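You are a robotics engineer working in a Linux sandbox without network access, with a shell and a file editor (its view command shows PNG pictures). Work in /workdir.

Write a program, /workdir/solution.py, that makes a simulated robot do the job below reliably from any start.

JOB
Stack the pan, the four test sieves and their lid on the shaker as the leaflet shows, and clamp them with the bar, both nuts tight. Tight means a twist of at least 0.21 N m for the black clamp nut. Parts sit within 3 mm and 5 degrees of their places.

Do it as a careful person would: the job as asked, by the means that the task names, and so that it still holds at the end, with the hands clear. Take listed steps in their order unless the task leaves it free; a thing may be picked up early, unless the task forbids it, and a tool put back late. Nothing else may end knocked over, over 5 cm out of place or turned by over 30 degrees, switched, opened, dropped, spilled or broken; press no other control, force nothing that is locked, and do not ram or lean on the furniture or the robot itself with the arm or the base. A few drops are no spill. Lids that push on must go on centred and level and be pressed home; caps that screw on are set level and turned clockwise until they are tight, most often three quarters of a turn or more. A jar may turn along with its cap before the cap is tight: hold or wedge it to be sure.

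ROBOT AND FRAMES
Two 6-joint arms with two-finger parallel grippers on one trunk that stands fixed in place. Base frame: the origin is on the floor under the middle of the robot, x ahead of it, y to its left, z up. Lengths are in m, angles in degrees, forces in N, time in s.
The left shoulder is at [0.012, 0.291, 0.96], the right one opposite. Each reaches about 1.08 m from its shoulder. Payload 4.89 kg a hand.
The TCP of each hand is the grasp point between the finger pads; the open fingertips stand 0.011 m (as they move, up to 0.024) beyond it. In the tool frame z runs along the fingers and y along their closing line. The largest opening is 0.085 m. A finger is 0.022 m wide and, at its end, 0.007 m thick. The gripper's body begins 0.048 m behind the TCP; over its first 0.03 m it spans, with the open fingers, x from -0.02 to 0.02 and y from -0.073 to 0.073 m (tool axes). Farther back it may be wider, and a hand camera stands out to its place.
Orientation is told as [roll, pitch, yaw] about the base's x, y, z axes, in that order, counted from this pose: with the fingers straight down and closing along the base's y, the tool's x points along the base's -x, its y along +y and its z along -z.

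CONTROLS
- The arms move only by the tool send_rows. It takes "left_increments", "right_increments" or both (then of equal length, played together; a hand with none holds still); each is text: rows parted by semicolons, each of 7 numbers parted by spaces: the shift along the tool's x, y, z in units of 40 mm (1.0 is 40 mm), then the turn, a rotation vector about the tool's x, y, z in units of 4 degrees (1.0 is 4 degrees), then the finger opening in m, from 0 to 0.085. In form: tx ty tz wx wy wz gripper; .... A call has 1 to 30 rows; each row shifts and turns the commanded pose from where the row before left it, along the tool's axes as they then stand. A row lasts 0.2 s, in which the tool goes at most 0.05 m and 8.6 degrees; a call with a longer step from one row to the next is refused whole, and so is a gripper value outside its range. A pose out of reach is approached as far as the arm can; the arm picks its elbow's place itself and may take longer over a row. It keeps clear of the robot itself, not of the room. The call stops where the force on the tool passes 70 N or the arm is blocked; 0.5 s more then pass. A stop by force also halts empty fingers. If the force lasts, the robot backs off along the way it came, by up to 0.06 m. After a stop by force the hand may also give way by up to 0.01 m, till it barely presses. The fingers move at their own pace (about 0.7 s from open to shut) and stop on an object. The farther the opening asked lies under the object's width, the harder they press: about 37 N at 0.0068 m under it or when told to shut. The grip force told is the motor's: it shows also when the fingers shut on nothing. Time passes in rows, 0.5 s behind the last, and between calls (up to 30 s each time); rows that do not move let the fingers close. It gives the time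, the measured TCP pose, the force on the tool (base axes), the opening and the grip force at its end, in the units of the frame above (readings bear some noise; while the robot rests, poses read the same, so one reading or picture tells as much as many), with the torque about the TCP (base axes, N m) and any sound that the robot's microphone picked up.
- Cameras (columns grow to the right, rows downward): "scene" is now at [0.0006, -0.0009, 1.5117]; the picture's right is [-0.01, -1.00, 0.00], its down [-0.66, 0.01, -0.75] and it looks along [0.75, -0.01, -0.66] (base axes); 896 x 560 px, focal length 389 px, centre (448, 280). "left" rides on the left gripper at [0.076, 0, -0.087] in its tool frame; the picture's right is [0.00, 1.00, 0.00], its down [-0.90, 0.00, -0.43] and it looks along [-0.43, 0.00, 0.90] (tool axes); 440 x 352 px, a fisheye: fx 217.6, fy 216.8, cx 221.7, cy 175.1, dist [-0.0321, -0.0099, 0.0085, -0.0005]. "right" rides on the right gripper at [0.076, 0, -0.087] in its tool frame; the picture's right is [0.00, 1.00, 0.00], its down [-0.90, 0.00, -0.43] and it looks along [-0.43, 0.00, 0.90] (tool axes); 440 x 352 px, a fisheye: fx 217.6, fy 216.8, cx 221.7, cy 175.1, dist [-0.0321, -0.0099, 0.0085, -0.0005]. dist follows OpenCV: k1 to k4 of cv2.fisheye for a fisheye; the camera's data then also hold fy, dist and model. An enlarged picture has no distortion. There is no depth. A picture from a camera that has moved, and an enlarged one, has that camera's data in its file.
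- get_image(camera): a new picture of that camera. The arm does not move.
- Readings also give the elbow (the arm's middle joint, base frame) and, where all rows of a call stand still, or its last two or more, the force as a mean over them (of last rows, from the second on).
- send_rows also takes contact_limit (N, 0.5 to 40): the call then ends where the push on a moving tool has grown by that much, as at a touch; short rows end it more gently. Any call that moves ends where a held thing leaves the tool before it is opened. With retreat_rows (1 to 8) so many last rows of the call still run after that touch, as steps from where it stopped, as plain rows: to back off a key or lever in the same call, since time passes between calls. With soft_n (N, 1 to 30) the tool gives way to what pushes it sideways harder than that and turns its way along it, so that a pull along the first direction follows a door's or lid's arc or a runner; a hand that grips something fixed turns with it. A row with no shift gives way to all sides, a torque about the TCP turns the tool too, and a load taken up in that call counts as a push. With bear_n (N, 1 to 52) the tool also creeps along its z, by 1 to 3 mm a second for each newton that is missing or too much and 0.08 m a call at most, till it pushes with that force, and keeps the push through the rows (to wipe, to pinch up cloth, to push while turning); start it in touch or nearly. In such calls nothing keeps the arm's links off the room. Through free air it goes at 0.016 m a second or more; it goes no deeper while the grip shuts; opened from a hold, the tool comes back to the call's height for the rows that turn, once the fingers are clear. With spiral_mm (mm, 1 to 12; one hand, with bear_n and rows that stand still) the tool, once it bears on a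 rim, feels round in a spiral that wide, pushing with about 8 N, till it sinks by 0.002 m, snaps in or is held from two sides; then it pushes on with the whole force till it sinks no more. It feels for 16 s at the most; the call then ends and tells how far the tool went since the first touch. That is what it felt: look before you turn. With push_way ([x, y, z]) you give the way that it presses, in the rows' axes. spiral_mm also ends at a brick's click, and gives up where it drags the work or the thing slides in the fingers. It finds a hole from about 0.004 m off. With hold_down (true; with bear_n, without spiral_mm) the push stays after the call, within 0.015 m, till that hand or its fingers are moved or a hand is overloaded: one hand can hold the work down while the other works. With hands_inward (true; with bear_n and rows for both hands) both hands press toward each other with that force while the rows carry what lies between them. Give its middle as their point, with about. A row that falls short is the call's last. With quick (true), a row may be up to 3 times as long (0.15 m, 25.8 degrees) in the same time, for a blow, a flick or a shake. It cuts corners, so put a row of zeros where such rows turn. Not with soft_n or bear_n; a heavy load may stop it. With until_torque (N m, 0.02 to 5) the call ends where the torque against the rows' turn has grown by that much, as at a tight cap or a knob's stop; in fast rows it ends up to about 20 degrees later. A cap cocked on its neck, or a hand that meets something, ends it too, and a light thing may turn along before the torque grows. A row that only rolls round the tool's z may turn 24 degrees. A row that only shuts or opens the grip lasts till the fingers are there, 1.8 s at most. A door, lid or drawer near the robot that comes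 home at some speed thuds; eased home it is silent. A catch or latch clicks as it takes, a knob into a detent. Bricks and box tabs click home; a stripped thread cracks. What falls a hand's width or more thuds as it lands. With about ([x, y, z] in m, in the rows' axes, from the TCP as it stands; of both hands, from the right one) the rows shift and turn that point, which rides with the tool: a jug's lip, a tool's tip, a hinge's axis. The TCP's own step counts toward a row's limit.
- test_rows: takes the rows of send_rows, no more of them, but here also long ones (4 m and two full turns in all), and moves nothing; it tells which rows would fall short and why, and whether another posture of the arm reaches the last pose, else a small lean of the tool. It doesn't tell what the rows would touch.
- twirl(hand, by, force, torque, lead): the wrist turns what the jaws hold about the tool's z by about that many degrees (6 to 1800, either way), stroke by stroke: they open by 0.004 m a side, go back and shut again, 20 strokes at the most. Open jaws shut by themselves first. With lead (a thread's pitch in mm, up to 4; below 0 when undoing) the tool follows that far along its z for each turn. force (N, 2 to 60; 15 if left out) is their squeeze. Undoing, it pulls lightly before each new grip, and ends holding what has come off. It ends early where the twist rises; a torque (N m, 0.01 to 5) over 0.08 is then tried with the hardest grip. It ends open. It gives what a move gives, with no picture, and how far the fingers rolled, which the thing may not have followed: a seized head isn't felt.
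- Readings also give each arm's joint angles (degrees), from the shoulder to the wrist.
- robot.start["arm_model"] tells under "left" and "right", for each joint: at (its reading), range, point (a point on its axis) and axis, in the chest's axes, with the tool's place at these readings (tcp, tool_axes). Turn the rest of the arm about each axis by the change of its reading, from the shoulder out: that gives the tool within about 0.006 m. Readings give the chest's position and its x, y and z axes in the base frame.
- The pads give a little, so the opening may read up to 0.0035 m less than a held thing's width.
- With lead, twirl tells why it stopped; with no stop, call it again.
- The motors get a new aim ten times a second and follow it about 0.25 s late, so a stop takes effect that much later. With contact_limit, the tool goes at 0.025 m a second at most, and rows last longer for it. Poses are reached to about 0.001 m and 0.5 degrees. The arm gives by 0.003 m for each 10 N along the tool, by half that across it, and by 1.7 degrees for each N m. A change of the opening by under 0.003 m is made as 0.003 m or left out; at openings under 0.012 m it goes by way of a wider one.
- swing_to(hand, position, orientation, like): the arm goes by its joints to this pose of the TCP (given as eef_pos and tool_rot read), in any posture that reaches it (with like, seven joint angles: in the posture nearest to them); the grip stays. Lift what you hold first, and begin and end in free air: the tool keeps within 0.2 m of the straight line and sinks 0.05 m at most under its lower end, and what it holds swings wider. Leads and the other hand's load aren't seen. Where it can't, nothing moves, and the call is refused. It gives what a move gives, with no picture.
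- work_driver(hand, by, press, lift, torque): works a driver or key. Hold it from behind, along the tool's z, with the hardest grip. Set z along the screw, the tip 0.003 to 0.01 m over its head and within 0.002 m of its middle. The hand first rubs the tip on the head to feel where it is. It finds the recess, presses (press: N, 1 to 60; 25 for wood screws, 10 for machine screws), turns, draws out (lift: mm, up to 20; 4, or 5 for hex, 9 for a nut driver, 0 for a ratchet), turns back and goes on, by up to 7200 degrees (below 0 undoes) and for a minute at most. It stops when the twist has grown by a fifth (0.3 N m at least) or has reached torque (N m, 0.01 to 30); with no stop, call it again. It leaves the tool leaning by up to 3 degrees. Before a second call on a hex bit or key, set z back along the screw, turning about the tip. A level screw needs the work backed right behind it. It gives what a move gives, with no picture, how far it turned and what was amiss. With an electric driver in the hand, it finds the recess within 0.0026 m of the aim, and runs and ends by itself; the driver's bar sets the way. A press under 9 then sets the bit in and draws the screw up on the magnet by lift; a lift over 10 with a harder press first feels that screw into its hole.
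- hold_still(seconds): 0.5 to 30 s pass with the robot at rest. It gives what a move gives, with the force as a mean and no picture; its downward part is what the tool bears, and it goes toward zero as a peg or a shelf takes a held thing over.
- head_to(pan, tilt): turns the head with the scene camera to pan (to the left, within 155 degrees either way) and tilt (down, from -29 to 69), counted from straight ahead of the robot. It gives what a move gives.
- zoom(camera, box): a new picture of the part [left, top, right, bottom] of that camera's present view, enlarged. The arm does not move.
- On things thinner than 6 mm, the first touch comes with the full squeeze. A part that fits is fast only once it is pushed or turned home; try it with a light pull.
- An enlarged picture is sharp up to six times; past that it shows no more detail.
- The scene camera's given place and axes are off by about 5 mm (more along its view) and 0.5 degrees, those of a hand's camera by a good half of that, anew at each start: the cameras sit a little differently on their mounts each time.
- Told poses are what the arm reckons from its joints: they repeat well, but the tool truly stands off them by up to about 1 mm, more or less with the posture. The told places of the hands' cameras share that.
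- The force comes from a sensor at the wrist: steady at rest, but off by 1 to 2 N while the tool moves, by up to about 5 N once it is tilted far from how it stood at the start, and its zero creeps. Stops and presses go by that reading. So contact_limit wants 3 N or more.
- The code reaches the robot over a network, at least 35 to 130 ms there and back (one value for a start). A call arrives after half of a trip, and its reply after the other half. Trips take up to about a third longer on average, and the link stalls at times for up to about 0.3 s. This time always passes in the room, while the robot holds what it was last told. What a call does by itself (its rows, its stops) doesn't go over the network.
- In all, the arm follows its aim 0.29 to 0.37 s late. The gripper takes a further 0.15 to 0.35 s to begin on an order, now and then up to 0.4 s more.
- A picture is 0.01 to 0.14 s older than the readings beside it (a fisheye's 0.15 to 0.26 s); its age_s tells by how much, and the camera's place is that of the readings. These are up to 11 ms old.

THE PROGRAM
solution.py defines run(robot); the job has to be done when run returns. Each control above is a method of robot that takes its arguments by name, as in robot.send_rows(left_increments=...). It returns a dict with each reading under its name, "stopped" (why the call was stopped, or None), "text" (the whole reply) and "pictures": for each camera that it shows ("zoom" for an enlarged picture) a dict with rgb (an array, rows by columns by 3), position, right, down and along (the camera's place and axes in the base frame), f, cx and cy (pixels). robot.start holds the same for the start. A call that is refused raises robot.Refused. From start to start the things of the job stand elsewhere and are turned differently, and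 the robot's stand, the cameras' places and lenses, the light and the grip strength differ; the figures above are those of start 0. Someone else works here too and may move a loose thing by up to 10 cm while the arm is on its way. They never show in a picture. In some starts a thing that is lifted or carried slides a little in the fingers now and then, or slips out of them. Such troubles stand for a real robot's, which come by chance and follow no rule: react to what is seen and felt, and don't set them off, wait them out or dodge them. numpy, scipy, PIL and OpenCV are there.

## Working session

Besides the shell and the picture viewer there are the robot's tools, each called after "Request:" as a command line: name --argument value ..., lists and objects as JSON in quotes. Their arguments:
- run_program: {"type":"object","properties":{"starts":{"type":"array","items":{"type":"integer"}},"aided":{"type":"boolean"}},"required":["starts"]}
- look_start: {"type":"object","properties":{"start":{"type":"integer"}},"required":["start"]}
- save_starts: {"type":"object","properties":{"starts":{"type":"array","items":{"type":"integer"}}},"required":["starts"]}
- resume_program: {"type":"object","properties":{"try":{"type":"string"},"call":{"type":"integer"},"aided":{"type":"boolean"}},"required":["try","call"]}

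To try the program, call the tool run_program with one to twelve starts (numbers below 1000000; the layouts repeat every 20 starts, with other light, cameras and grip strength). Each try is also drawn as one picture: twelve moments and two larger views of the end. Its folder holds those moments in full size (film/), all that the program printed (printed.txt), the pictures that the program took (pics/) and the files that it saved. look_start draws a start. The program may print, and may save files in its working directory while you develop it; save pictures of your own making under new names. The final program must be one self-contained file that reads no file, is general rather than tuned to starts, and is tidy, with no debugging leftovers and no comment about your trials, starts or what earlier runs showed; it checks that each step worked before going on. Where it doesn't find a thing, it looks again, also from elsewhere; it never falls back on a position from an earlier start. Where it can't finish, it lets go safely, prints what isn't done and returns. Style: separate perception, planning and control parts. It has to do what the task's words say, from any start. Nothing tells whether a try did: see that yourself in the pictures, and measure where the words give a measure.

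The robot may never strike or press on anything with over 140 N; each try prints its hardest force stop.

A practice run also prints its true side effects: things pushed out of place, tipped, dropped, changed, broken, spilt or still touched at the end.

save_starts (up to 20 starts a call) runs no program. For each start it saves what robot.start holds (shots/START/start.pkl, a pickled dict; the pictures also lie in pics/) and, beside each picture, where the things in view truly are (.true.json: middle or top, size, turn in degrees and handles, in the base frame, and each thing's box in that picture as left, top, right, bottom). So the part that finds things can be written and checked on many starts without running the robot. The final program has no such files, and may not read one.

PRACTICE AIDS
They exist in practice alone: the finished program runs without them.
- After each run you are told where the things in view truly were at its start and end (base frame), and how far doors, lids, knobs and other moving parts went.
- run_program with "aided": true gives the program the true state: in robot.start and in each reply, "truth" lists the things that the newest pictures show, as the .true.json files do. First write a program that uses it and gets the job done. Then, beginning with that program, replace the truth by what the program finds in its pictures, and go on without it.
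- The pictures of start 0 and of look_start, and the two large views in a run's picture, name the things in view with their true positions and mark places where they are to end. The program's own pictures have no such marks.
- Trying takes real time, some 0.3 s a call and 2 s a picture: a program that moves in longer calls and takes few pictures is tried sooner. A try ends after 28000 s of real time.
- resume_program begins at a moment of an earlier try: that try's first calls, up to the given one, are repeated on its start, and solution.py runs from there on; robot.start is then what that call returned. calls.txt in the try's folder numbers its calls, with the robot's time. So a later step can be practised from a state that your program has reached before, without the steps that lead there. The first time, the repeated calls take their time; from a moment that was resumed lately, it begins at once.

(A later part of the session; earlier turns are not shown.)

```bash
cd /workdir; cat src/b_see.py
```

```text
# ======================================================================================
# Perception
# ======================================================================================


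class View:
    """A picture with its camera, and the hand that may stand in its way."""

    def __init__(self, picture, mount, bias, hand=None, opening=FULLY_OPEN):
        self.picture, self.hand, self.opening = picture, hand, opening
        self.rgb = cv2.GaussianBlur(np.float32(picture["rgb"]), (0, 0), 0.7)
        self.fisheye = picture.get("model") == "fisheye"
        if self.fisheye:
            rows, columns = np.indices(self.rgb.shape[:2])
            self.rgb[np.hypot(columns - picture["cx"], rows - picture["cy"]) > 1.02 * picture["f"]] = np.nan
        left, _, right = np.linalg.svd(np.column_stack([picture[k] for k in ("right", "down", "along")]))
        self.told = Pose(np.array(picture["position"]) + bias, left @ right)
        self.camera = self.told @ mount

    def project(self, points, camera=None):
        """Pixel places of points in the base frame."""
        x, y, z = np.moveaxis((camera or self.camera).inward(points), -1, 0)
        lens = self.picture
        if self.fisheye:
            off_axis = np.maximum(np.hypot(x, y), 1e-9)
            angle = np.arctan2(off_axis, z)
            scale = angle * np.polyval([*lens["dist"][::-1], 1.0], angle**2) / off_axis
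        else:
            scale = 1 / np.maximum(z, 1e-4)
        return np.stack([lens["cx"] + lens["f"] * x * scale, lens["cy"] + lens.get("fy", lens["f"]) * y * scale], -1) - 0.5

    def read(self, pixels):
        """Colours at pixel places (rows of them); NaN outside the picture."""
        return cv2.remap(self.rgb, np.float32(pixels), None, cv2.INTER_LINEAR, borderValue=(np.nan,) * 3)

    def hidden(self, points):
        """Which points the camera's own gripper covers."""
        covered = np.zeros(points.shape[:-1], bool)
        if self.hand is None:
            return covered
        eye, points = self.hand.inward(self.camera.position), self.hand.inward(points)
        gap, tip = self.opening / 2, fingertip(self.opening)
        for depth in (0.019, 0.012, 0.0, -0.012):
            share = (eye[0] - depth) / np.maximum(eye[0] - points[..., 0], 1e-6)
            y = np.abs(eye[1] + share * (points[..., 1] - eye[1]))
            z = eye[2] + share * (points[..., 2] - eye[2])
            finger = (z < tip + 0.002) & (y > gap - 0.001) & (y < gap + 0.016) & (abs(depth) < 0.015)
            linkage = (z < tip - 0.036) & (y > gap - 0.004) & (y < gap + 0.02 + 1.3 * (tip - 0.036 - z))
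            covered |= (share < 1) & (y < 0.078) & (finger | linkage | (z < -0.046))
        return covered


class Outline:
    """Edge points of a thing in its own frame. Each has the edge's direction, a direction across it and
    whether the picture grows brighter (1), darker (-1) or just differs (0) that way."""

    def __init__(self):
        self.table = np.zeros((0, 10))

    def add(self, points, along, across, sign, where=slice(None)):
        columns = np.broadcast_arrays(points, along, across)
        self.table = np.vstack([self.table, np.column_stack([*columns, np.full(len(points), sign)])[where]])

    def circle(self, middle, radius, sign, count, where=slice(None)):
        out = spokes(count)
        self.add(middle + radius * out, np.cross(Z, out), out, sign, where)

    def line(self, start, end, across, sign, count):
        self.add(np.linspace(start, end, count), unit(end - start), across, sign)

    def flanks(self, eye, foot, radius, length, sign, count):
        """Both sides of an upright cylinder."""
        sight = (eye - foot) * [1, 1, 0]
        if np.linalg.norm(sight) > 3 * radius:
            share = radius / np.linalg.norm(sight)
            for side in (-1, 1):
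                out = share * unit(sight) + side * np.sqrt(1 - share**2) * np.cross(Z, unit(sight))
                self.line(foot + radius * out, foot + radius * out + length * Z, out, sign, count)

    def seen_in(self, view, pose):
        """The points with their pixel places, the unit vectors across the edges there, and the signs."""
        points, along, across = self.table[:, :3], self.table[:, 3:6], self.table[:, 6:9]
        pixels = view.project(pose.outward(points))
        normal = unit((view.project(pose.outward(points + 1e-4 * along)) - pixels)[:, ::-1] * [1, -1])
        normal *= np.sign(np.sum((view.project(pose.outward(points + 1e-4 * across)) - pixels) * normal, 1))[:, None]
        keep = ~view.hidden(pose.outward(points)) & np.isfinite(view.read(pixels[None])[0, :, 0])
        return points[keep], pixels[keep], normal[keep], self.table[keep, 9]


def facing(eye, middle, radius, count):
    """How squarely the wall of an upright cylinder faces eye at each of count points round it (-1 to 1)."""
    out = spokes(count)
    return np.sum(out * unit(eye - middle - radius * out), 1)


def rectangle_sides(half):
    """For each side of a rectangle: the way out, the side's middle and half of its run."""
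    return [(s * out, s * out * a, along * b) for out, along, (a, b) in ((X, Y, half), (Y, X, half[::-1])) for s in (1, -1)]


def ring_outline(eye):
    outline = Outline()
    for radius in (RIM_OUTER, RIM_INNER):
        outline.circle(0 * Z, radius, 0, 120)
    outline.circle(-SIEVE_DEPTH * Z, SIEVE_BORE, 0, 120, facing(eye, -SIEVE_DEPTH * Z, SIEVE_BORE, 120) < -0.15)
    return outline


def lid_outline(eye):
    outline = Outline()
    outline.circle(0 * Z, RIM_OUTER, 0, 120)
    outline.circle(-LID_DISC * Z, RIM_OUTER, 0, 120, facing(eye, 0 * Z, RIM_OUTER, 120) > 0.3)
    outline.circle(0 * Z, KNOB_RADIUS, 1, 40, facing(eye, 0 * Z, KNOB_RADIUS, 40) > 0.05)
    outline.circle((KNOB_HEIGHT - CHAMFER) * Z, KNOB_RADIUS, 1, 40, facing(eye, KNOB_HEIGHT * Z, KNOB_RADIUS, 40) < -0.05)
    outline.flanks(eye, 0.003 * Z, KNOB_RADIUS, KNOB_HEIGHT - 0.006, 1, 10)
    return outline


def bar_outline(eye):
    outline = Outline()
    for out, middle, run in rectangle_sides(BAR_HALF):
        outline.line(middle - 0.92 * run, middle + 0.92 * run, out, 0, int(np.linalg.norm(run) / 0.0015))
    for side in (1, -1):
        outline.circle(side * ROD_OFFSET * Y, BAR_HOLE, 0, 24)
    outline.circle(0 * Z, BAR_WINDOW, 0, 36)
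    return outline


def nut_outline(eye):
    outline, middle = Outline(), -NUT_BAND / 2 * Z
    face = -middle * np.sign(eye[2] - middle[2])
    edge, near = face - CHAMFER * unit(face), facing(eye, 0 * Z, NUT_RADIUS, 60)
    outline.circle(middle + edge, NUT_RADIUS, 1, 60, near < 0)
    outline.circle(middle - edge, NUT_RADIUS, 1, 60, near > 0.05)
    outline.circle(middle + face, NUT_RADIUS - CHAMFER, 0, 60, near > 0)
    outline.circle(0 * Z if face[2] > 0 else -NUT_HEIGHT * Z, NUT_BORE, 0, 40)
    if face[2] < 0 or near.max() > 0.85:
        outline.circle(-NUT_HEIGHT * Z, HUB_RADIUS, 0, 60, (near > 0.6) | (face[2] < 0))
    if near.max() > 0.85:
        outline.flanks(eye, middle - 0.004 * Z, NUT_RADIUS, 0.008, 1, 10)
    return outline


def shaker_outline(eye):
    """The empty shaker; its frame lies in the middle of the plate."""
    outline = Outline()
    for out, middle, run in rectangle_sides(PLATE_HALF):
        slope = (eye - middle) @ out / eye[2]
        if slope > -0.65:
            middle = middle - Z * PLATE_THICKNESS * (slope > 0)
            outline.line(middle - 0.9 * run, middle + 0.9 * run, out, 1, 30)
    near = facing(eye, RING_HEIGHT * Z, RING_INNER, 72)
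    outline.circle(RING_HEIGHT * Z, RING_INNER, 1, 72, near < -0.24)
    outline.circle(RING_HEIGHT * Z, RING_OUTER, -1, 72, near > 0.24)
    for side in (1, -1):
        outline.flanks(eye, side * ROD_OFFSET * Y + 0.05 * Z, ROD_RADIUS, ROD_LENGTH - 0.056, 1, 25)
    return outline


def rod_tips_outline(eye):
    """What stands of the rods over the bar, in the shaker's frame."""
    outline = Outline()
    for side in (1, -1):
        tip = side * ROD_OFFSET * Y + ROD_LENGTH * Z
        outline.circle(tip, ROD_RADIUS - CHAMFER, 0, 30)
        outline.circle(tip - CHAMFER * Z, ROD_RADIUS, 0, 30, facing(eye, tip, ROD_RADIUS, 30) < 0.05)
        outline.flanks(eye, tip - 0.015 * Z, ROD_RADIUS, 0.013, 0, 10)
    return outline


OUTLINES = {RING: ring_outline, LID: lid_outline, BAR: bar_outline, NUT: nut_outline}
PROFILE_STEP = 0.25


def edges_across(view, pixels, normal, signs, reach):
    """Two tables over the points and the offsets across them: where the nearest edge lies, and how clear it is."""
    steps = np.arange(-reach, reach + 0.01, PROFILE_STEP)
    line, along = pixels[:, None] + steps[:, None] * normal[:, None], normal[:, None, ::-1] * [1, -1]
    profiles = np.mean([view.read(line + aside * along) for aside in (-2, -1, 0, 1, 2)], 0)
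    slopes = ndimage.gaussian_filter1d(profiles, 2, axis=1, order=1, mode="nearest") / PROFILE_STEP
    change = np.where(signs[:, None] == 0, np.linalg.norm(slopes, axis=-1) / np.sqrt(3), signs[:, None] * slopes.mean(-1))
    strength = np.nan_to_num(change / (profiles.mean(-1) + 25))
    strength *= (strength > 0.008) & (strength == ndimage.maximum_filter1d(strength, 9, axis=1))
    nearest = ndimage.distance_transform_edt(strength == 0, (1e4, 1), return_distances=False, return_indices=True)[1]
    strength = np.take_along_axis(strength, nearest, 1)
    return steps[nearest], strength / (strength + 0.012)


def best_match(slopes, places, clarity, start, spread):
    """Slide points onto their nearest edges from many guesses round start; give the best state and its support.

    slopes tells how many pixels each point moves across its edge for each element of the state.
    """
    guesses = np.random.default_rng(0).normal(size=(int(20 + 700 * spread), len(start)))
    guesses[0] = 0
    states, rows = start + spread * guesses, np.arange(len(slopes))
    squares = (slopes[:, :, None] * slopes[:, None]).reshape(len(slopes), -1)
    for softness in (4, 3, 2, 1.5, 1, 1, 0.8, 0.8, 0.8):
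        moves = (states - start) @ slopes.T
        columns = np.clip(np.rint(moves / PROFILE_STEP).astype(int) + places.shape[1] // 2, 0, places.shape[1] - 1)
        misses, weights = places[rows, columns] - moves, clarity[rows, columns]
        support = np.mean(weights * np.exp(-(misses**2) / 2), 1)
        weights = weights / (1 + (misses / softness) ** 2) ** 2
        stiffness = (weights @ squares).reshape(-1, len(start), len(start)) + 0.25 * np.eye(len(start))
        states = states + np.linalg.solve(stiffness, ((weights * misses) @ slopes - 0.25 * states)[..., None])[..., 0]
    best = np.argmax(support - 0.008 * np.sum(states**2, 1))
    return states[best], support[best]


@dataclass
class Fit:
    pose: Pose
    mount: Pose
    support: float


def fit_outline(views, outline_from, pose, freedom, mount_freedom=(0,) * 6):
    """Move pose (and, if it is free, the camera's mount) till the outline lies on the pictures' edges.

    A freedom is how far each of three shifts and three turns may be expected to go.
    """
    mount = views[0].told.inverse() @ views[0].camera
    scale = np.array([*freedom, *mount_freedom], float)
    basis = np.diag(scale)[scale > 0]

    def placed(state):
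        return [start @ Pose(step[:3], turned(step[3:])) for start, step in zip((pose, mount), (state @ basis).reshape(2, 6))]

    state, support = np.zeros(len(basis)), 0.0
    for spread in (1.0, 0.3, 0.05):
        thing, camera = placed(state)
        nudged = [placed(state + nudge) for nudge in 0.01 * np.eye(len(state))]
        seen, slopes = [], []
        for view in views:
            view.camera = view.told @ camera
            points, pixels, normal, signs = outline_from(thing.inward(view.camera.position)).seen_in(view, thing)
            if len(points) >= 12:
                seen.append((view, pixels, normal, signs))
                moved = np.array([view.project(t.outward(points), view.told @ c) for t, c in nudged])
                slopes.append(np.sum((moved - pixels) * normal, 2).T / 0.01)
        if not seen:
            return Fit(pose, mount, 0.0)
        slopes = np.vstack(slopes)
        reach = int(5 + 2.5 * spread * np.linalg.norm(slopes, axis=1).max())
        places, clarity = (np.vstack(table) for table in zip(*(edges_across(*points, reach) for points in seen)))
        state, support = best_match(slopes, places, clarity, state, spread)
    return Fit(*placed(state), support)


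def fit_part(view, kind, pose, shift, lean, rise=None):
    """A part that lies about shift, rise and lean off pose."""
    return fit_outline([view], OUTLINES[kind], pose, [shift, shift, rise or shift, lean, lean, 2 * (kind is BAR)])


def fit_held_part(view, kind, pose):
    """A part between the fingers, where it may have slid and swung."""
    play = [0.0015, 0.005, 0.005, 9, 2, 2] if kind is BAR else [0.005, 0.0015, 0.005, 2, 9, 0]
    starts = pose, fit_outline([view], OUTLINES[kind], pose, play).pose
    still, slid = (fit_part(view, kind, start, 0.002, 2) for start in starts)
    return slid if slid.support > still.support + 0.02 else still


def fit_leaning_part(view, kind, pose):
    """A part whose lean is only roughly known."""
    leans = np.vstack([0 * Z, 11 * spokes(6), 22 * spokes(12)])
    fits = [fit_part(view, kind, Pose(pose.position, turned(lean) @ pose.axes), 0.004, 4) for lean in leans]
    return fit_part(view, kind, max(fits, key=lambda fit: fit.support).pose, 0.002, 2)


def fit_fallen_nut(view, kind, pose, *freedom):
    """A nut on the bench that may lie on its head or on its side; pose is where it would stand upright."""
    middle = pose.outward(-NUT_BAND / 2 * Z)
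    ray = middle - view.camera.position
    lies = [(180 * X, -HUB_HEIGHT)] + [(90 * way, NUT_RADIUS - NUT_BAND / 2 - HUB_HEIGHT) for way in spokes(16)]
    starts = [Pose(middle + ray * rise / ray[2], turned(turn)) @ Pose(NUT_BAND / 2 * Z) for turn, rise in lies]
    upright = fit_part(view, kind, pose, *freedom)
    fallen = max((fit_part(view, kind, start, 0.003, 2 if start.lean > 135 else 7) for start in starts), key=lambda fit: fit.support)
    return fallen if fallen.support > upright.support + 0.03 else upright


CELL = 0.0015
HUES = {"red": 3, "yellow": 47, "green": 135, "blue": 213}


def cues_of(name):
    """What tells a thing from above: (cue, weight, height over its top face, outline or points)."""

    def discs(*radii):
        return np.vstack([radius * spokes(36) for radius in radii])

    overhead = 10 * Z
    if name == "shaker":
        plate = Outline()
        for out, middle, run in rectangle_sides(PLATE_HALF):
            plate.line(middle - run, middle + run, out, 0, 60)
        plate.circle(0 * Z, RING_OUTER, 0, 120)
        body = plate.table[:240, :3] + 0.011 * plate.table[:240, 6:9]
        return [("edge", 0.6, 0, plate), ("dark", 0.6, 0, 0.9 * plate.table[:, :3]), ("dark", -0.6, -0.008, body)]
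    kind = kind_of(name)
    if kind is BAR:
        face = np.array([(x, y, 0) for x in (-0.013, 0.013) for y in np.linspace(-0.085, 0.085, 30)])
        return [("edge", 1.2, 0, bar_outline(overhead)), ("dark", -0.4, 0, face)]
    if kind is NUT:
        rim = Outline()
        rim.circle(0 * Z, NUT_RADIUS, 0, 60)
        return [("edge", 0.5, -0.001, rim), ("dark", 0.8, -0.006, discs(0.009, 0.014)), ("dark", -0.7, -0.006, discs(0.023))]
    knob = ("dark", 0.5 if kind is LID else -0.5, KNOB_HEIGHT / 2, discs(0.003, 0.0065))
    if kind is LID:
        rim = Outline()
        rim.circle(0 * Z, RIM_OUTER, 0, 120)
        return [("edge", 0.8, 0, rim), knob, ("dark", -0.7, 0, discs(0.024, 0.036)), ("colour", -1.0, 0, discs(0.046))]
    rim, wall = ring_outline(overhead), discs(WALL)
    if name == "pan":
        return [("edge", 1.1, 0, rim), knob, ("colour", -1.5, -0.013, wall)]
    return [("edge", 0.6, 0, rim), (name, 2.2, -0.013, wall), ("colour", -1.0, -0.013, wall)]


def sunk_in(solids, kind, positions):
    """Whether a part with its top face at these positions would lie within one of the solids."""
    return np.min([solid.distance(positions) for solid in solids], 0) < 0.4 * kind.height


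class Overhead:
    """Level planes of some views, redrawn as seen from above, to search for things in."""

    def __init__(self, views, middle, half):
        self.views, self.layers = views, {}
        x, y = np.meshgrid(*(m + np.arange(-h, h, CELL) for m, h in zip(middle, half)), indexing="ij")
        self.grid = np.dstack([x, y, 0 * x])

    def layer(self, height):
        """Maps of the cues in the plane at height; they are zero where no view sees it."""
        height = round(height, 4)
        if height not in self.layers:
            points, rgb = self.grid + height * Z, np.full(self.grid.shape, np.nan, np.float32)
            for view in self.views:
                rgb = np.where(np.isnan(rgb) & ~view.hidden(points)[..., None], view.read(view.project(points)), rgb)
            logs = np.log(rgb + 12)
            logs -= np.nanmedian(logs[::4, ::4], (0, 1))
            red, green, blue = np.moveaxis(np.nan_to_num(logs), -1, 0)
            slope = np.nan_to_num(np.gradient(logs, axis=0) + 1j * np.gradient(logs, axis=1))
            tint = red + green * np.exp(2j * np.pi / 3) + blue * np.exp(-2j * np.pi / 3)
            cues = {
                "edge": np.mean(slope**2, -1) / (np.mean(np.abs(slope) ** 2, -1) + 0.025**2),
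                "dark": np.clip((-np.maximum(np.maximum(red, green), blue) - 0.3) / 0.25, 0, 1),
                "colour": np.clip((np.abs(tint) - 0.22) / 0.25, 0, 1),
            }
            for name, hue in HUES.items():
                cues[name] = cues["colour"] * np.clip(3 - np.abs(wrapped(np.angle(tint, deg=True) - hue)) / 9, 0, 1)
            self.layers[height] = cues
        return self.layers[height]

    def likeness(self, cues, height, yaw):
        """For each place: how much it looks like a thing with these cues that has its top face at height."""
        total = 0
        for cue, weight, rise, shape in cues:
            table = shape.table if cue == "edge" else shape
            cells = np.rint(table[:, :3] @ turned(yaw * Z).T / CELL).astype(int)[:, :2]
            values = ((table[:, 6] + 1j * table[:, 7]) * np.exp(1j * np.radians(yaw))) ** 2 if cue == "edge" else 1
            size = np.abs(cells).max()
            kernel = np.zeros((2 * size + 1,) * 2, complex)
            np.add.at(kernel, tuple((cells + size).T), values * weight / len(cells))
            for part in (np.real, np.imag)[: 1 + (cue == "edge")]:
                image = np.float32(part(self.layer(height + rise)[cue]))
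                total = total + cv2.filter2D(image, -1, np.float32(part(kernel)), borderType=cv2.BORDER_CONSTANT)
        return total

    def find(self, name, height, taken=(), within=np.inf, favour=0.0):
        """The likeliest pose of a thing, outside the solids taken and within so far of the middle, and its likeness.

        Close to the middle, the likeness is raised by favour.
        """
        from_middle = np.linalg.norm(self.grid - self.grid.mean((0, 1)), axis=-1)
        free = from_middle < within
        for solid in taken:
            free &= solid.distance(self.grid + solid.pose.position[2] * Z) > 0.004
        yaws = {"bar": np.arange(-90, 90, 3), "shaker": np.arange(-30, 31, 2)}.get(name, [0])
        cues, found = cues_of(name), []
        for yaw in yaws:
            scores = np.where(free, self.likeness(cues, height, yaw), -1)
            cell = np.unravel_index(scores.argmax(), scores.shape)
            found.append((Pose(self.grid[cell] + height * Z, turned(yaw * Z)), scores[cell], from_middle[cell]))
        pose, likeness, distance = max(found, key=lambda match: match[1])
        return pose, likeness + favour * (distance < 0.015)

    def likeness_of(self, cues, height, positions, axes, blur):
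        """For each of many poses: how much the first view, drawn on the plane at height, looks like a thing with these cues."""
        eye, total = self.views[0].camera.position, 0

        def pixels(points):
            rays = np.float32((positions - eye)[:, None] + points @ axes.transpose(0, 2, 1))
            flat = rays[..., :2] * (np.float32(height - eye[2]) / rays[..., 2:]) + np.float32(eye - self.grid[0, 0])[:2]
            return flat / np.float32(CELL)

        def read(image, places):
            return cv2.remap(cv2.GaussianBlur(np.float32(image.T), (0, 0), blur), places, None, cv2.INTER_LINEAR)

        for cue, weight, rise, shape in cues:
            image, table = self.layer(height)[cue], shape.table[::5] if cue == "edge" else shape[::3]
            places = pixels(table[:, :3] + rise * Z)
            if cue == "edge":
                x, y = np.moveaxis(unit(pixels(table[:, :3] + rise * Z + 0.001 * table[:, 3:6]) - places), -1, 0)
                values = (y**2 - x**2) * read(image.real, places) - 2 * x * y * read(image.imag, places)
            else:
                values = read(image, places)
            total = total + weight * values.mean(1)
        return total

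    def find_leaning(self, name, floor, taken):
        """The likeliest pose of a part that leans or lies on other things, over the height floor, and its likeness.

        Many random poses are tried, and the best are varied less and less.
        """
        kind, cues, random = kind_of(name), cues_of(name), np.random.default_rng(0)
        eye, middle, height = self.views[0].camera.position, self.grid.mean((0, 1)), floor + kind.height
        states = random.normal(size=(30000, 6)) * [0.06, 0.06, 0.02, 18, 18, 90 * (kind is BAR)]
        for blur in (3, 3, 2, 2, 1.5, 1, 1, 0.6, 0.4, 0.3):
            axes = turned(states[:, 3:] * [1, 1, 0]) @ turned(states[:, 3:] * Z)
            slopes = np.abs(axes[:, 2])
            reach_down = slopes @ [*kind.half, kind.height] + kind.radius * np.hypot(slopes[:, 0], slopes[:, 1])
            heights = floor - 0.002 + reach_down + np.abs(states[:, 2])
            rays = middle + states[:, :3] * [1, 1, 0] + height * Z - eye
            positions = eye + rays * ((heights - eye[2]) / rays[:, 2])[:, None]
            edge_on = np.sum(axes[:, :, 2] * unit(rays), 1) > -0.42
            scores = self.likeness_of(cues, height, positions, axes, blur) - (edge_on | sunk_in(taken, kind, positions))
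            order = np.argsort(-scores)[: int(100 * blur)]
            steps = blur * np.array([0.001, 0.001, 0.003, 2, 2, 1.5 * (kind is BAR)])
            states = np.vstack([states[order], states[random.choice(order, 6000)] + steps * random.normal(size=(6000, 6))])
        return Pose(positions[order[0]], axes[order[0]]), scores[order[0]]
```

```bash
cd /workdir; cat src/c_plan.py src/d_act.py
```

```text
# ======================================================================================
# Planning
# ======================================================================================


@dataclass
class Solid:
    """An obstacle: an upright prism under pose, with a rounded rectangle for its plan."""

    pose: Pose
    half: tuple
    radius: float
    height: float
    handled: bool = False  # the fingers are meant to come close to it

    def distance(self, points):
        local = self.pose.inward(points)
        dx, dy = np.abs(local[..., 0]) - self.half[0], np.abs(local[..., 1]) - self.half[1]
        aside = np.hypot(np.maximum(dx, 0), np.maximum(dy, 0)) + np.minimum(np.maximum(dx, dy), 0) - self.radius
        above = np.abs(local[..., 2] + self.height / 2) - self.height / 2
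        return np.hypot(np.maximum(aside, 0), np.maximum(above, 0)) + np.minimum(np.maximum(aside, above), 0)


def part_solids(name, pose, handled=False):
    kind = kind_of(name)
    solids = [Solid(pose, kind.half, kind.radius, kind.height, handled)]
    if kind is LID:
        solids.append(Solid(pose.shifted(KNOB_HEIGHT * Z), (0, 0), KNOB_RADIUS, KNOB_HEIGHT, handled))
    return solids


def fixed_solids(shaker, handled=False):
    """The bench, the shaker, and the back of the bench with the leaflet and the jars."""

    def at(x, y, z):
        return shaker @ Pose(np.array([x, y, z]))

    return [
        Solid(at(0.2, 0, -PLATE_HEIGHT), (0.55, 0.9), 0, 0.1, handled),
        Solid(at(0, 0, -PLATE_THICKNESS), BODY_HALF, 0, PLATE_HEIGHT),
        Solid(at(0, 0, RING_HEIGHT), PLATE_HALF, 0, PLATE_HEIGHT, handled),
        Solid(at(0, ROD_OFFSET, ROD_LENGTH), (0, 0), ROD_RADIUS, ROD_LENGTH),
        Solid(at(0, -ROD_OFFSET, ROD_LENGTH), (0, 0), ROD_RADIUS, ROD_LENGTH),
        Solid(at(0.39, 0.31, 0.25), (0.2, 0.3), 0, 0.4),
        Solid(at(0.48, -0.3, 0.1), (0.2, 0.3), 0, 0.2),
    ]


def finger_balls(opening):
    gap, tip = opening / 2 + 0.007, fingertip(opening)
    return np.array([(x, y, tip - back, 0.008) for x in (-0.004, 0.004) for y in (-gap, gap) for back in (0.008, 0.026)])


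def hand_balls(opening):
    """Balls (x, y, z, radius) in the tool frame that cover the gripper behind its fingers."""
    gap, tip = opening / 2, fingertip(opening)
    linkage = [(gap + 0.012, tip - 0.048, 0.015), (gap / 2 + 0.036, tip - 0.072, 0.016), (gap / 4 + 0.046, -0.08, 0.018)]
    balls = [(0, side * y, z, radius) for side in (-1, 1) for y, z, radius in linkage]
    balls += [(0, 0, -0.065, 0.024), (0.08, 0, -0.097, 0.027), (0.052, 0, -0.128, 0.025), (0, 0, -WRIST_TO_TCP, 0.058)]
    return np.array(balls + [(0, 0, z, 0.044) for z in (-0.105, -0.135, -0.165, -0.195)])


def load_balls(name, hold):
    """Balls in the tool frame that cover a held part."""
    kind = kind_of(name)
    radius = min(kind.height / 2, 0.008)
    if kind is BAR:
        plan = np.array([(x, y, 0) for x in (-0.014, 0.014) for y in np.linspace(-0.087, 0.087, 15)])
    else:
        plan = np.vstack([spokes(20) * (kind.radius - radius), spokes(6) * kind.radius / 2.5])
    middles = np.vstack([plan - depth * Z for depth in {radius, kind.height - radius}])
    return np.column_stack([hold.outward(middles), np.full(len(middles), radius)])


def arm_posture(hand, positions, axes):
    """For tool poses: the span from shoulder to wrist, the last joint's angle, and points along the forearm."""
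    side = SIDE[hand]
    base = ARM_BASE * [1, side, 1]
    pointing = axes[:, :, 2]
    wrist = positions - WRIST_TO_TCP * pointing - base
    bearing = np.arctan2(wrist[:, 1], wrist[:, 0])
    bearing += side * np.arcsin(np.minimum(1, WRIST_ASIDE / np.hypot(wrist[:, 0], wrist[:, 1])))
    ahead = np.column_stack([np.cos(bearing), np.sin(bearing), np.zeros(len(bearing))])
    left = np.cross(Z, ahead)
    link = unit(np.cross(pointing, left))
    inner_wrist = wrist - WRIST_AHEAD * link
    out, up = np.sum(inner_wrist * ahead, 1), inner_wrist[:, 2]
    span = np.hypot(out, up)
    rise = np.arctan2(up, out) + np.arccos(np.clip((span**2 + UPPER_ARM**2 - FOREARM**2) / (2 * span * UPPER_ARM), -1, 1))
    elbow = UPPER_ARM * (np.cos(rise)[:, None] * ahead + np.sin(rise)[:, None] * Z)
    end = out[:, None] * ahead + up[:, None] * Z
    forearm = [inner_wrist, (inner_wrist + end) / 2] + [end + share * (elbow - end) for share in (0, 0.2, 0.4)]
    roll = np.degrees(np.arctan2(-np.sum(link * axes[:, :, 1], 1), -np.sum(link * axes[:, :, 0], 1)))
    return span, roll, np.stack(forearm, 1) + base


def strain(hand, positions, axes, solids, opening, load=None):
    """How awkward tool poses are: 0 with room to spare, infinite out of reach or in collision."""
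    span, roll, forearm = arm_posture(hand, positions, axes)
    fingers = finger_balls(opening)
    balls = np.vstack([fingers, hand_balls(opening)] + ([] if load is None else [load]))
    middles = np.concatenate([positions[:, None] + np.einsum("nij,bj->nbi", axes, balls[:, :3]), forearm], 1)
    radii = np.concatenate([balls[:, 3], np.full(forearm.shape[1], 0.058)])
    room = np.full(len(positions), np.inf)
    for solid in solids:
        first = len(fingers) if solid.handled else 0
        room = np.minimum(room, np.min(solid.distance(middles[:, first:]) - radii[first:], 1))
    cost = (np.maximum(span - 0.785, 0) / 0.015) ** 2 + (np.maximum(0.022 - room, 0) / 0.008) ** 2
    cost += (np.maximum(np.abs(roll) - 120, 0) / 50) ** 2
    return np.where((span < 0.8155) & (span > 0.25) & (np.abs(roll) < 169) & (room > 0.002), cost, np.inf)


def strain_of(hand, poses, solids, opening, load=None):
    return strain(hand, np.array([p.position for p in poses]), np.array([p.axes for p in poses]), solids, opening, load)


def grasp_in_part(kind, point, tilt):
    """The tool's pose in a part's frame when it holds the part at point."""
    axes = tilted_tool(kind.grip_yaw, tilt)
    slant = np.radians(abs(tilt))
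    inset = (kind.grip_depth - (FINGER_HALF_WIDTH - 0.001) * np.sin(slant)) / np.cos(slant)
    return Pose(np.array(point) - axes[:, 2] * (fingertip(kind.width) - inset), axes)


def spun(pose, yaw):
    """The pose turned about its own upright axis to this yaw."""
    return Pose(pose.position, pose.axes @ turned((yaw - pose.yaw) * Z))


def turn_strains(hand, kind, pose, yaws, grasp, rise, solids):
    """The strain of holding a part at pose and rise over it, for each yaw of the part."""
    turns = pose.axes @ turned(np.outer(yaws - pose.yaw, Z))
    positions, axes = pose.position + turns @ grasp.position, turns @ grasp.axes
    return np.maximum(*(strain(hand, positions + up * pose.up, axes, solids, kind.opening) for up in (0, rise)))


@dataclass
class Grip:
    """A way to take a part to its seat: the hand, its pose in the part's frame, and the part's yaw at both ends."""

    hand: str
    grasp: Pose
    pick_yaw: float
    seat_yaw: float
    cost: float


APPROACH = 0.045
YAW_STEP = 7.5
ALL_ROUND = np.arange(-180, 180, YAW_STEP)


def plan_grip(name, pose, seat, solids):
    """The easiest grip that serves both at the part's place and at its seat."""
    kind = kind_of(name)
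    pick_yaws, seat_yaws = (wrapped(p.yaw + np.array([0, 180])) if kind is BAR else ALL_ROUND for p in (pose, seat))
    best = Grip("", pose, 0, 0, np.inf)
    tilts = sorted(range(-kind.most_tilt, kind.most_tilt + 1, 5), key=abs)
    for tilt, hand, point in itertools.product(tilts, SIDE, kind.grip_points):
        cost = (tilt / 15) ** 2
        if cost >= best.cost:
            break
        grasp = grasp_in_part(kind, point, tilt)
        picks = turn_strains(hand, kind, pose, pick_yaws, grasp, APPROACH, solids)
        if cost + picks.min() >= best.cost:
            continue
        seats = turn_strains(hand, kind, seat, seat_yaws, grasp, kind.hover, solids)
        costs = cost + picks[:, None] + seats + (wrapped(pick_yaws[:, None] - seat_yaws) / 120) ** 2
        pick, place = np.unravel_index(costs.argmin(), costs.shape)
        if costs[pick, place] < best.cost:
            best = Grip(hand, grasp, pick_yaws[pick], seat_yaws[place], costs[pick, place])
    if not np.isfinite(best.cost):
        raise Trouble(f"no hand can take the {name} to its place")
    return best


@dataclass
class Strokes:
    """A way to turn a nut: the hand, its pose in the nut's frame, the middle yaw and half of the longest stroke."""

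    hand: str
    grasp: Pose
    middle: float
    half: float
    cost: float


def plan_strokes(nut, solids):
    """The easiest way to turn a nut in long strokes."""
    options = []
    for hand, tilt in itertools.product(SIDE, range(-NUT.most_tilt, NUT.most_tilt + 1, 5)):
        grasp = grasp_in_part(NUT, NUT.grip_points[0], tilt)
        strains = turn_strains(hand, NUT, nut, ALL_ROUND, grasp, 0.012, solids)
        for steps in range(3, 12):
            worst = ndimage.maximum_filter1d(strains, 2 * steps + 1, mode="wrap")
            cost = worst.min() + (tilt / 15) ** 2 + 30 / steps
            options.append(Strokes(hand, grasp, ALL_ROUND[worst.argmin()], steps * YAW_STEP, cost))
    best = min(options, key=lambda option: option.cost)
    if not np.isfinite(best.cost):
        raise Trouble("no hand can turn the nut")
    return best


def unwound_angles(hand, pose):
    """A tool pose's [roll, pitch, yaw], with the yaw counted as the last joint winds."""
    angles = tool_angles(pose.axes)
    offset = pose.position - ARM_BASE * [1, SIDE[hand], 1]
    expected = np.degrees(np.arctan2(offset[1], offset[0])) + arm_posture(hand, pose.position[None], pose.axes[None])[1][0]
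    angles[2] = expected + wrapped(angles[2] - expected)
    return angles


def sampled(corners, step, turn):
    """Points (x, y, z, roll, pitch, yaw) along straight legs through corners, without the first corner."""
    legs = []
    for start, end in zip(corners, corners[1:]):
        count = max(np.linalg.norm(end[:3] - start[:3]) / step, np.abs(end[3:] - start[3:]).sum() / turn, 1)
        legs.append(np.linspace(start, end, int(np.ceil(count)) + 1)[1:])
    return np.vstack(legs)


def plan_route(hand, start, goal, solids, opening, load=None):
    """Corners of a short, clear way between two tool poses; it rises or draws back near its ends as needed."""
    first, last = (np.concatenate([p.position, unwound_angles(hand, p)]) for p in (start, goal))
    detours = [np.array([-back, 0, up, 0, 0, 0]) for back in (0, 0.06, 0.13, 0.22) for up in (0, 0.03, 0.07, 0.13, 0.22)]
    routes = [np.array([first, first + a, last + b, last]) for a in detours for b in detours]
    lengths = [np.linalg.norm(np.diff(route[:, :3], axis=0), axis=1).sum() for route in routes]
    ends = strain_of(hand, [start, goal], solids, opening, load)
    allowed = np.max(ends[np.isfinite(ends)], initial=0)
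    best, best_cost = None, np.inf
    for index in np.argsort(lengths):
        if lengths[index] >= best_cost:
            break
        points = sampled(routes[index], 0.01, 6)
        points = points[np.linalg.norm(points[:, :3] - first[:3], axis=1) > (0 if np.isfinite(ends[0]) else 0.025)]
        costs = strain(hand, points[:, :3], tool_axes(points[:, 3:]), solids, opening, load) if len(points) else np.zeros(1)
        cost = lengths[index] + 0.002 * costs.sum() + 0.1 * max(costs.max() - allowed, 0)
        if cost < best_cost:
            best, best_cost = routes[index], cost
    if best is None:
        raise Trouble(f"no clear way for the {hand} hand")
    return best


def viewpoint(hand, target, yaw, tilt, distance, solids):
    """A tool pose from which the camera looks at target, drawn toward the shoulder as far as the reach needs."""
    axes = tilted_tool(yaw, tilt)
    ideal = Pose(target - axes @ (CAMERA_PLACE + distance * CAMERA_AXIS), axes)
    inward = unit((ARM_BASE * [1, SIDE[hand], 1] - ideal.position) * [1, 1, 0])
    shifts = [back * inward + up * Z for back in np.arange(0, 0.16, 0.015) for up in (0, 0.03, 0.06)]
    costs = strain_of(hand, [ideal.shifted(shift) for shift in shifts], solids, FULLY_OPEN)
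    costs += np.linalg.norm(shifts, axis=1) / 0.03
    if not np.isfinite(costs.min()):
        raise Trouble(f"the {hand} hand cannot get a view")
    return ideal.shifted(shifts[costs.argmin()])


def lookout(target, solids, tilt=5):
    """The hand, and its pose, for a look at target from above."""
    hand = "left" if target[1] > 0 else "right"
    ahead = target - ARM_BASE * [1, SIDE[hand], 1]
    return hand, viewpoint(hand, target, np.degrees(np.arctan2(ahead[1], ahead[0])), tilt, 0.3, solids)


# ======================================================================================
# Control
# ======================================================================================


class Camera:
    """A camera, with the corrections that calibration has found for it."""

    def __init__(self, robot, name):
        self.robot, self.name = robot, name
        self.mount, self.bias = Pose(np.zeros(3)), np.zeros(3)
        self.last_whole = robot.start["pictures"][name]

    def view_of(self, picture):
        return View(picture, self.mount, self.bias)

    def wide(self):
        self.last_whole = self.robot.get_image(camera=self.name)["pictures"][self.name]
        return self.view_of(self.last_whole)

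    def expected(self):
        """The whole view as the camera stands now, without a new picture."""
        return self.view_of(self.last_whole)

    def enlarged(self, points):
        """A close view that holds these points."""
        whole = self.expected()
        size = np.array(whole.rgb.shape[1::-1])
        pixels = whole.project(points)
        low, high = np.clip(pixels.min(0), 0, size - 24), np.clip(pixels.max(0), 0, size)
        box = [int(v) for v in (*low, *np.maximum(high + 1, low + 24).clip(0, size))]
        return self.view_of(self.robot.zoom(camera=self.name, box=box)["pictures"]["zoom"])


class Arm(Camera):
    """One arm with its gripper and its camera."""

    def __init__(self, robot, name):
        super().__init__(robot, name)
        self.reply, self.opening = robot.start, FULLY_OPEN
        self.aim = self.pose
        self.camera_in_tool = self.pose.inverse() @ super().view_of(self.last_whole).told

    def reading(self, what):
        return np.array(self.reply[f"{self.name}_{what}"], float)

    @property
    def pose(self):
        return Pose(self.reading("eef_pos") + self.bias, tool_axes(self.reading("tool_rot")))

    @property
    def width(self):
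        return float(self.reading("width"))

    def view_of(self, picture):
        return View(picture, self.mount, self.bias, self.pose, self.width)

    def expected(self):
        view = super().expected()
        view.camera = self.pose @ self.camera_in_tool @ self.mount
        return view

    def rebase(self, shift):
        """Count this arm's readings from a frame that is shifted by so much."""
        self.bias, self.aim = self.bias + shift, self.aim.shifted(shift)

    def follow(self, poses, **options):
        """Send the tool through poses, a row each; tell why it was stopped, if it was."""
        for first in range(0, len(poses), 30):
            rows = []
            for pose in poses[first : first + 30]:
                step, self.aim = self.aim.inverse() @ pose, pose
                rows.append(" ".join(f"{v:.5f}" for v in (*step.position / 0.04, *turn_of(step.axes) / 4, self.opening)))
            self.reply = self.robot.send_rows(**{f"{self.name}_increments": ";".join(rows)}, **options)
            if self.reply["stopped"]:
                self.aim = self.pose
                return self.reply["stopped"]
        return None

    def straight(self, goal, step=0.02, turn=4.0, rest=1, **options):
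        """Go to goal in a straight line, and stand there for rest rows."""
        start = self.aim
        shift, twist = goal.position - start.position, turn_of(goal.axes @ start.axes.T)

        def on_line(share):
            return Pose(start.position + share * shift, turned(share * twist) @ start.axes)

        count = int(np.ceil(max(np.linalg.norm(shift) / step, np.linalg.norm(twist) / turn, 1)))
        stopped = self.follow([on_line(k / count) for k in range(1, count + 1)] + [goal] * rest, **options)
        if stopped and "on the row's line" in self.reply["text"]:
            self.aim = on_line(np.clip((self.pose.position - start.position) @ shift / max(shift @ shift, 1e-9), 0, 1))
        return stopped

    def travel(self, goal, solids, load=None):
        """Go to goal round the obstacles."""
        corners = plan_route(self.name, self.aim, goal, solids, max(self.opening, self.width), load)
        points = sampled(corners, *((0.035, 8) if load is None else (0.025, 6)))
        stopped = self.follow([Pose(point[:3], tool_axes(point[3:])) for point in points] + [goal] * 2)
        self.reset_aim()
        if stopped or np.linalg.norm(self.pose.position - goal.position) > 0.015:
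            raise Trouble(f"the {self.name} hand did not get there: {stopped or 'out of reach'}")

    def reset_aim(self):
        """In free air the tool stands where it was sent, so its reading ends the drift of the summed rows."""
        self.aim = self.pose

    def set_opening(self, opening):
        wider, self.opening = opening > self.opening, opening
        self.follow([self.aim])
        if wider:
            self.reset_aim()

    def rise(self, height, rest=1):
        return self.straight(self.aim.shifted(height * Z), step=0.012, rest=rest)

    def ease(self):
        """Stop pressing down, so that the hand does not sink when it lets go."""
        return self.rise(self.pose.position[2] - self.aim.position[2])

    def work_down(self):
        """Slide the held part to and fro through its play under a light push, so that it drops past any ledge."""
        self.ease()
        middle = self.aim.shifted(-0.002 * Z)
        reaches = 0.003 * np.sin(np.linspace(0, 2 * np.pi, 13))
        self.follow([middle.shifted(reach * way) for way in spokes(8)[:4] for reach in reaches] + [middle])

    def holds(self, kind):
        return self.opening == 0 and abs(self.width - kind.width) < min(0.004, 0.7 * kind.width)

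    def close_view(self, name, pose):
        """An enlarged view of a part."""
        kind = kind_of(name)
        edge = spokes(16) * (kind.radius + 0.012) + np.sign(spokes(16).round(6)) * (*kind.half, 0)
        return self.enlarged(pose.outward(np.vstack([edge, edge - kind.height * Z])))


class Spanner:
    """A hand that turns a nut on its rod, stroke by stroke. Angles count clockwise."""

    OPEN, LIGHT_GRIP, HARD_GRIP = 0.042, 0.028, 0.0
    FIRM = 1.25 * TIGHT

    def __init__(self, arm, nut, strokes):
        self.arm, self.centre, self.strokes, self.angle = arm, nut.position.copy(), strokes, 0.0

    def pose_at(self, angle):
        return Pose(self.centre, turned((self.strokes.middle - angle) * Z)) @ self.strokes.grasp

    @property
    def twist(self):
        """The torque about the rod, against a clockwise turn, as the sensor reads it."""
        lever = self.arm.pose.position - self.centre
        return (self.arm.reading("torque") + np.cross(lever, self.arm.reading("force")))[2]

    def swing(self, angle, speed=8.0):
        """Move the hand round the rod to angle, by speed degrees a row."""
        angles = np.linspace(self.angle, angle, int(np.ceil(abs(angle - self.angle) / speed)) + 1)
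        stopped = self.arm.follow([self.pose_at(a) for a in (*angles[1:], angle)])
        self.angle = angle
        if stopped:
            raise Trouble(f"the hand at the nut was stopped: {stopped}")

    def take(self, opening):
        self.arm.reset_aim()
        self.arm.set_opening(opening)
        if abs(self.arm.width - NUT.width) > 0.003:
            raise Trouble("the fingers missed the nut")
        self.recentre()

    def recentre(self):
        """The nut draws the hand along the closing line, and so tells where its axis lies."""
        across = unit(self.arm.pose.axes[:, 1] * [1, 1, 0])
        self.centre += across * (across @ (self.arm.pose.position - self.centre))

    def run_down(self, length):
        """Screw the nut down its thread by length."""
        degrees = 360 * length / THREAD_PITCH
        count = int(np.ceil(degrees / (2 * self.strokes.half)))
        for _ in range(count):
            self.swing(-degrees / count / 2)
            self.take(self.LIGHT_GRIP)
            self.swing(degrees / count / 2)
            self.recentre()
            self.arm.set_opening(self.OPEN)
            self.centre[2] -= length / count

    def hard_stroke(self):
        """One stroke with the hardest grip; give the twist that the nut stood at its end.

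        On a fast nut the pads ride over the facets, so the twist comes in waves; the empty hand gives the zero.
        """
        half = self.strokes.half
        self.swing(-half)
        zero_before = self.twist
        self.take(self.HARD_GRIP)
        angles, twists = half - 7.5 * np.arange(5, -1, -1), []
        for angle in angles:
            self.swing(angle, speed=2.5 if twists else 8.0)
            twists.append(self.twist)
        self.arm.set_opening(self.OPEN)
        return np.sort(twists - np.interp(angles, (-half, half), (zero_before, self.twist)))[-2]

    def tighten(self):
        """Turn on till the nut has stood firm in two strokes running; give the twist that it stood in both."""
        twists = [0.0]
        while min(twists[-2:]) < self.FIRM and len(twists) <= 10:
            twists.append(self.hard_stroke())
        return min(twists[-2:])
```

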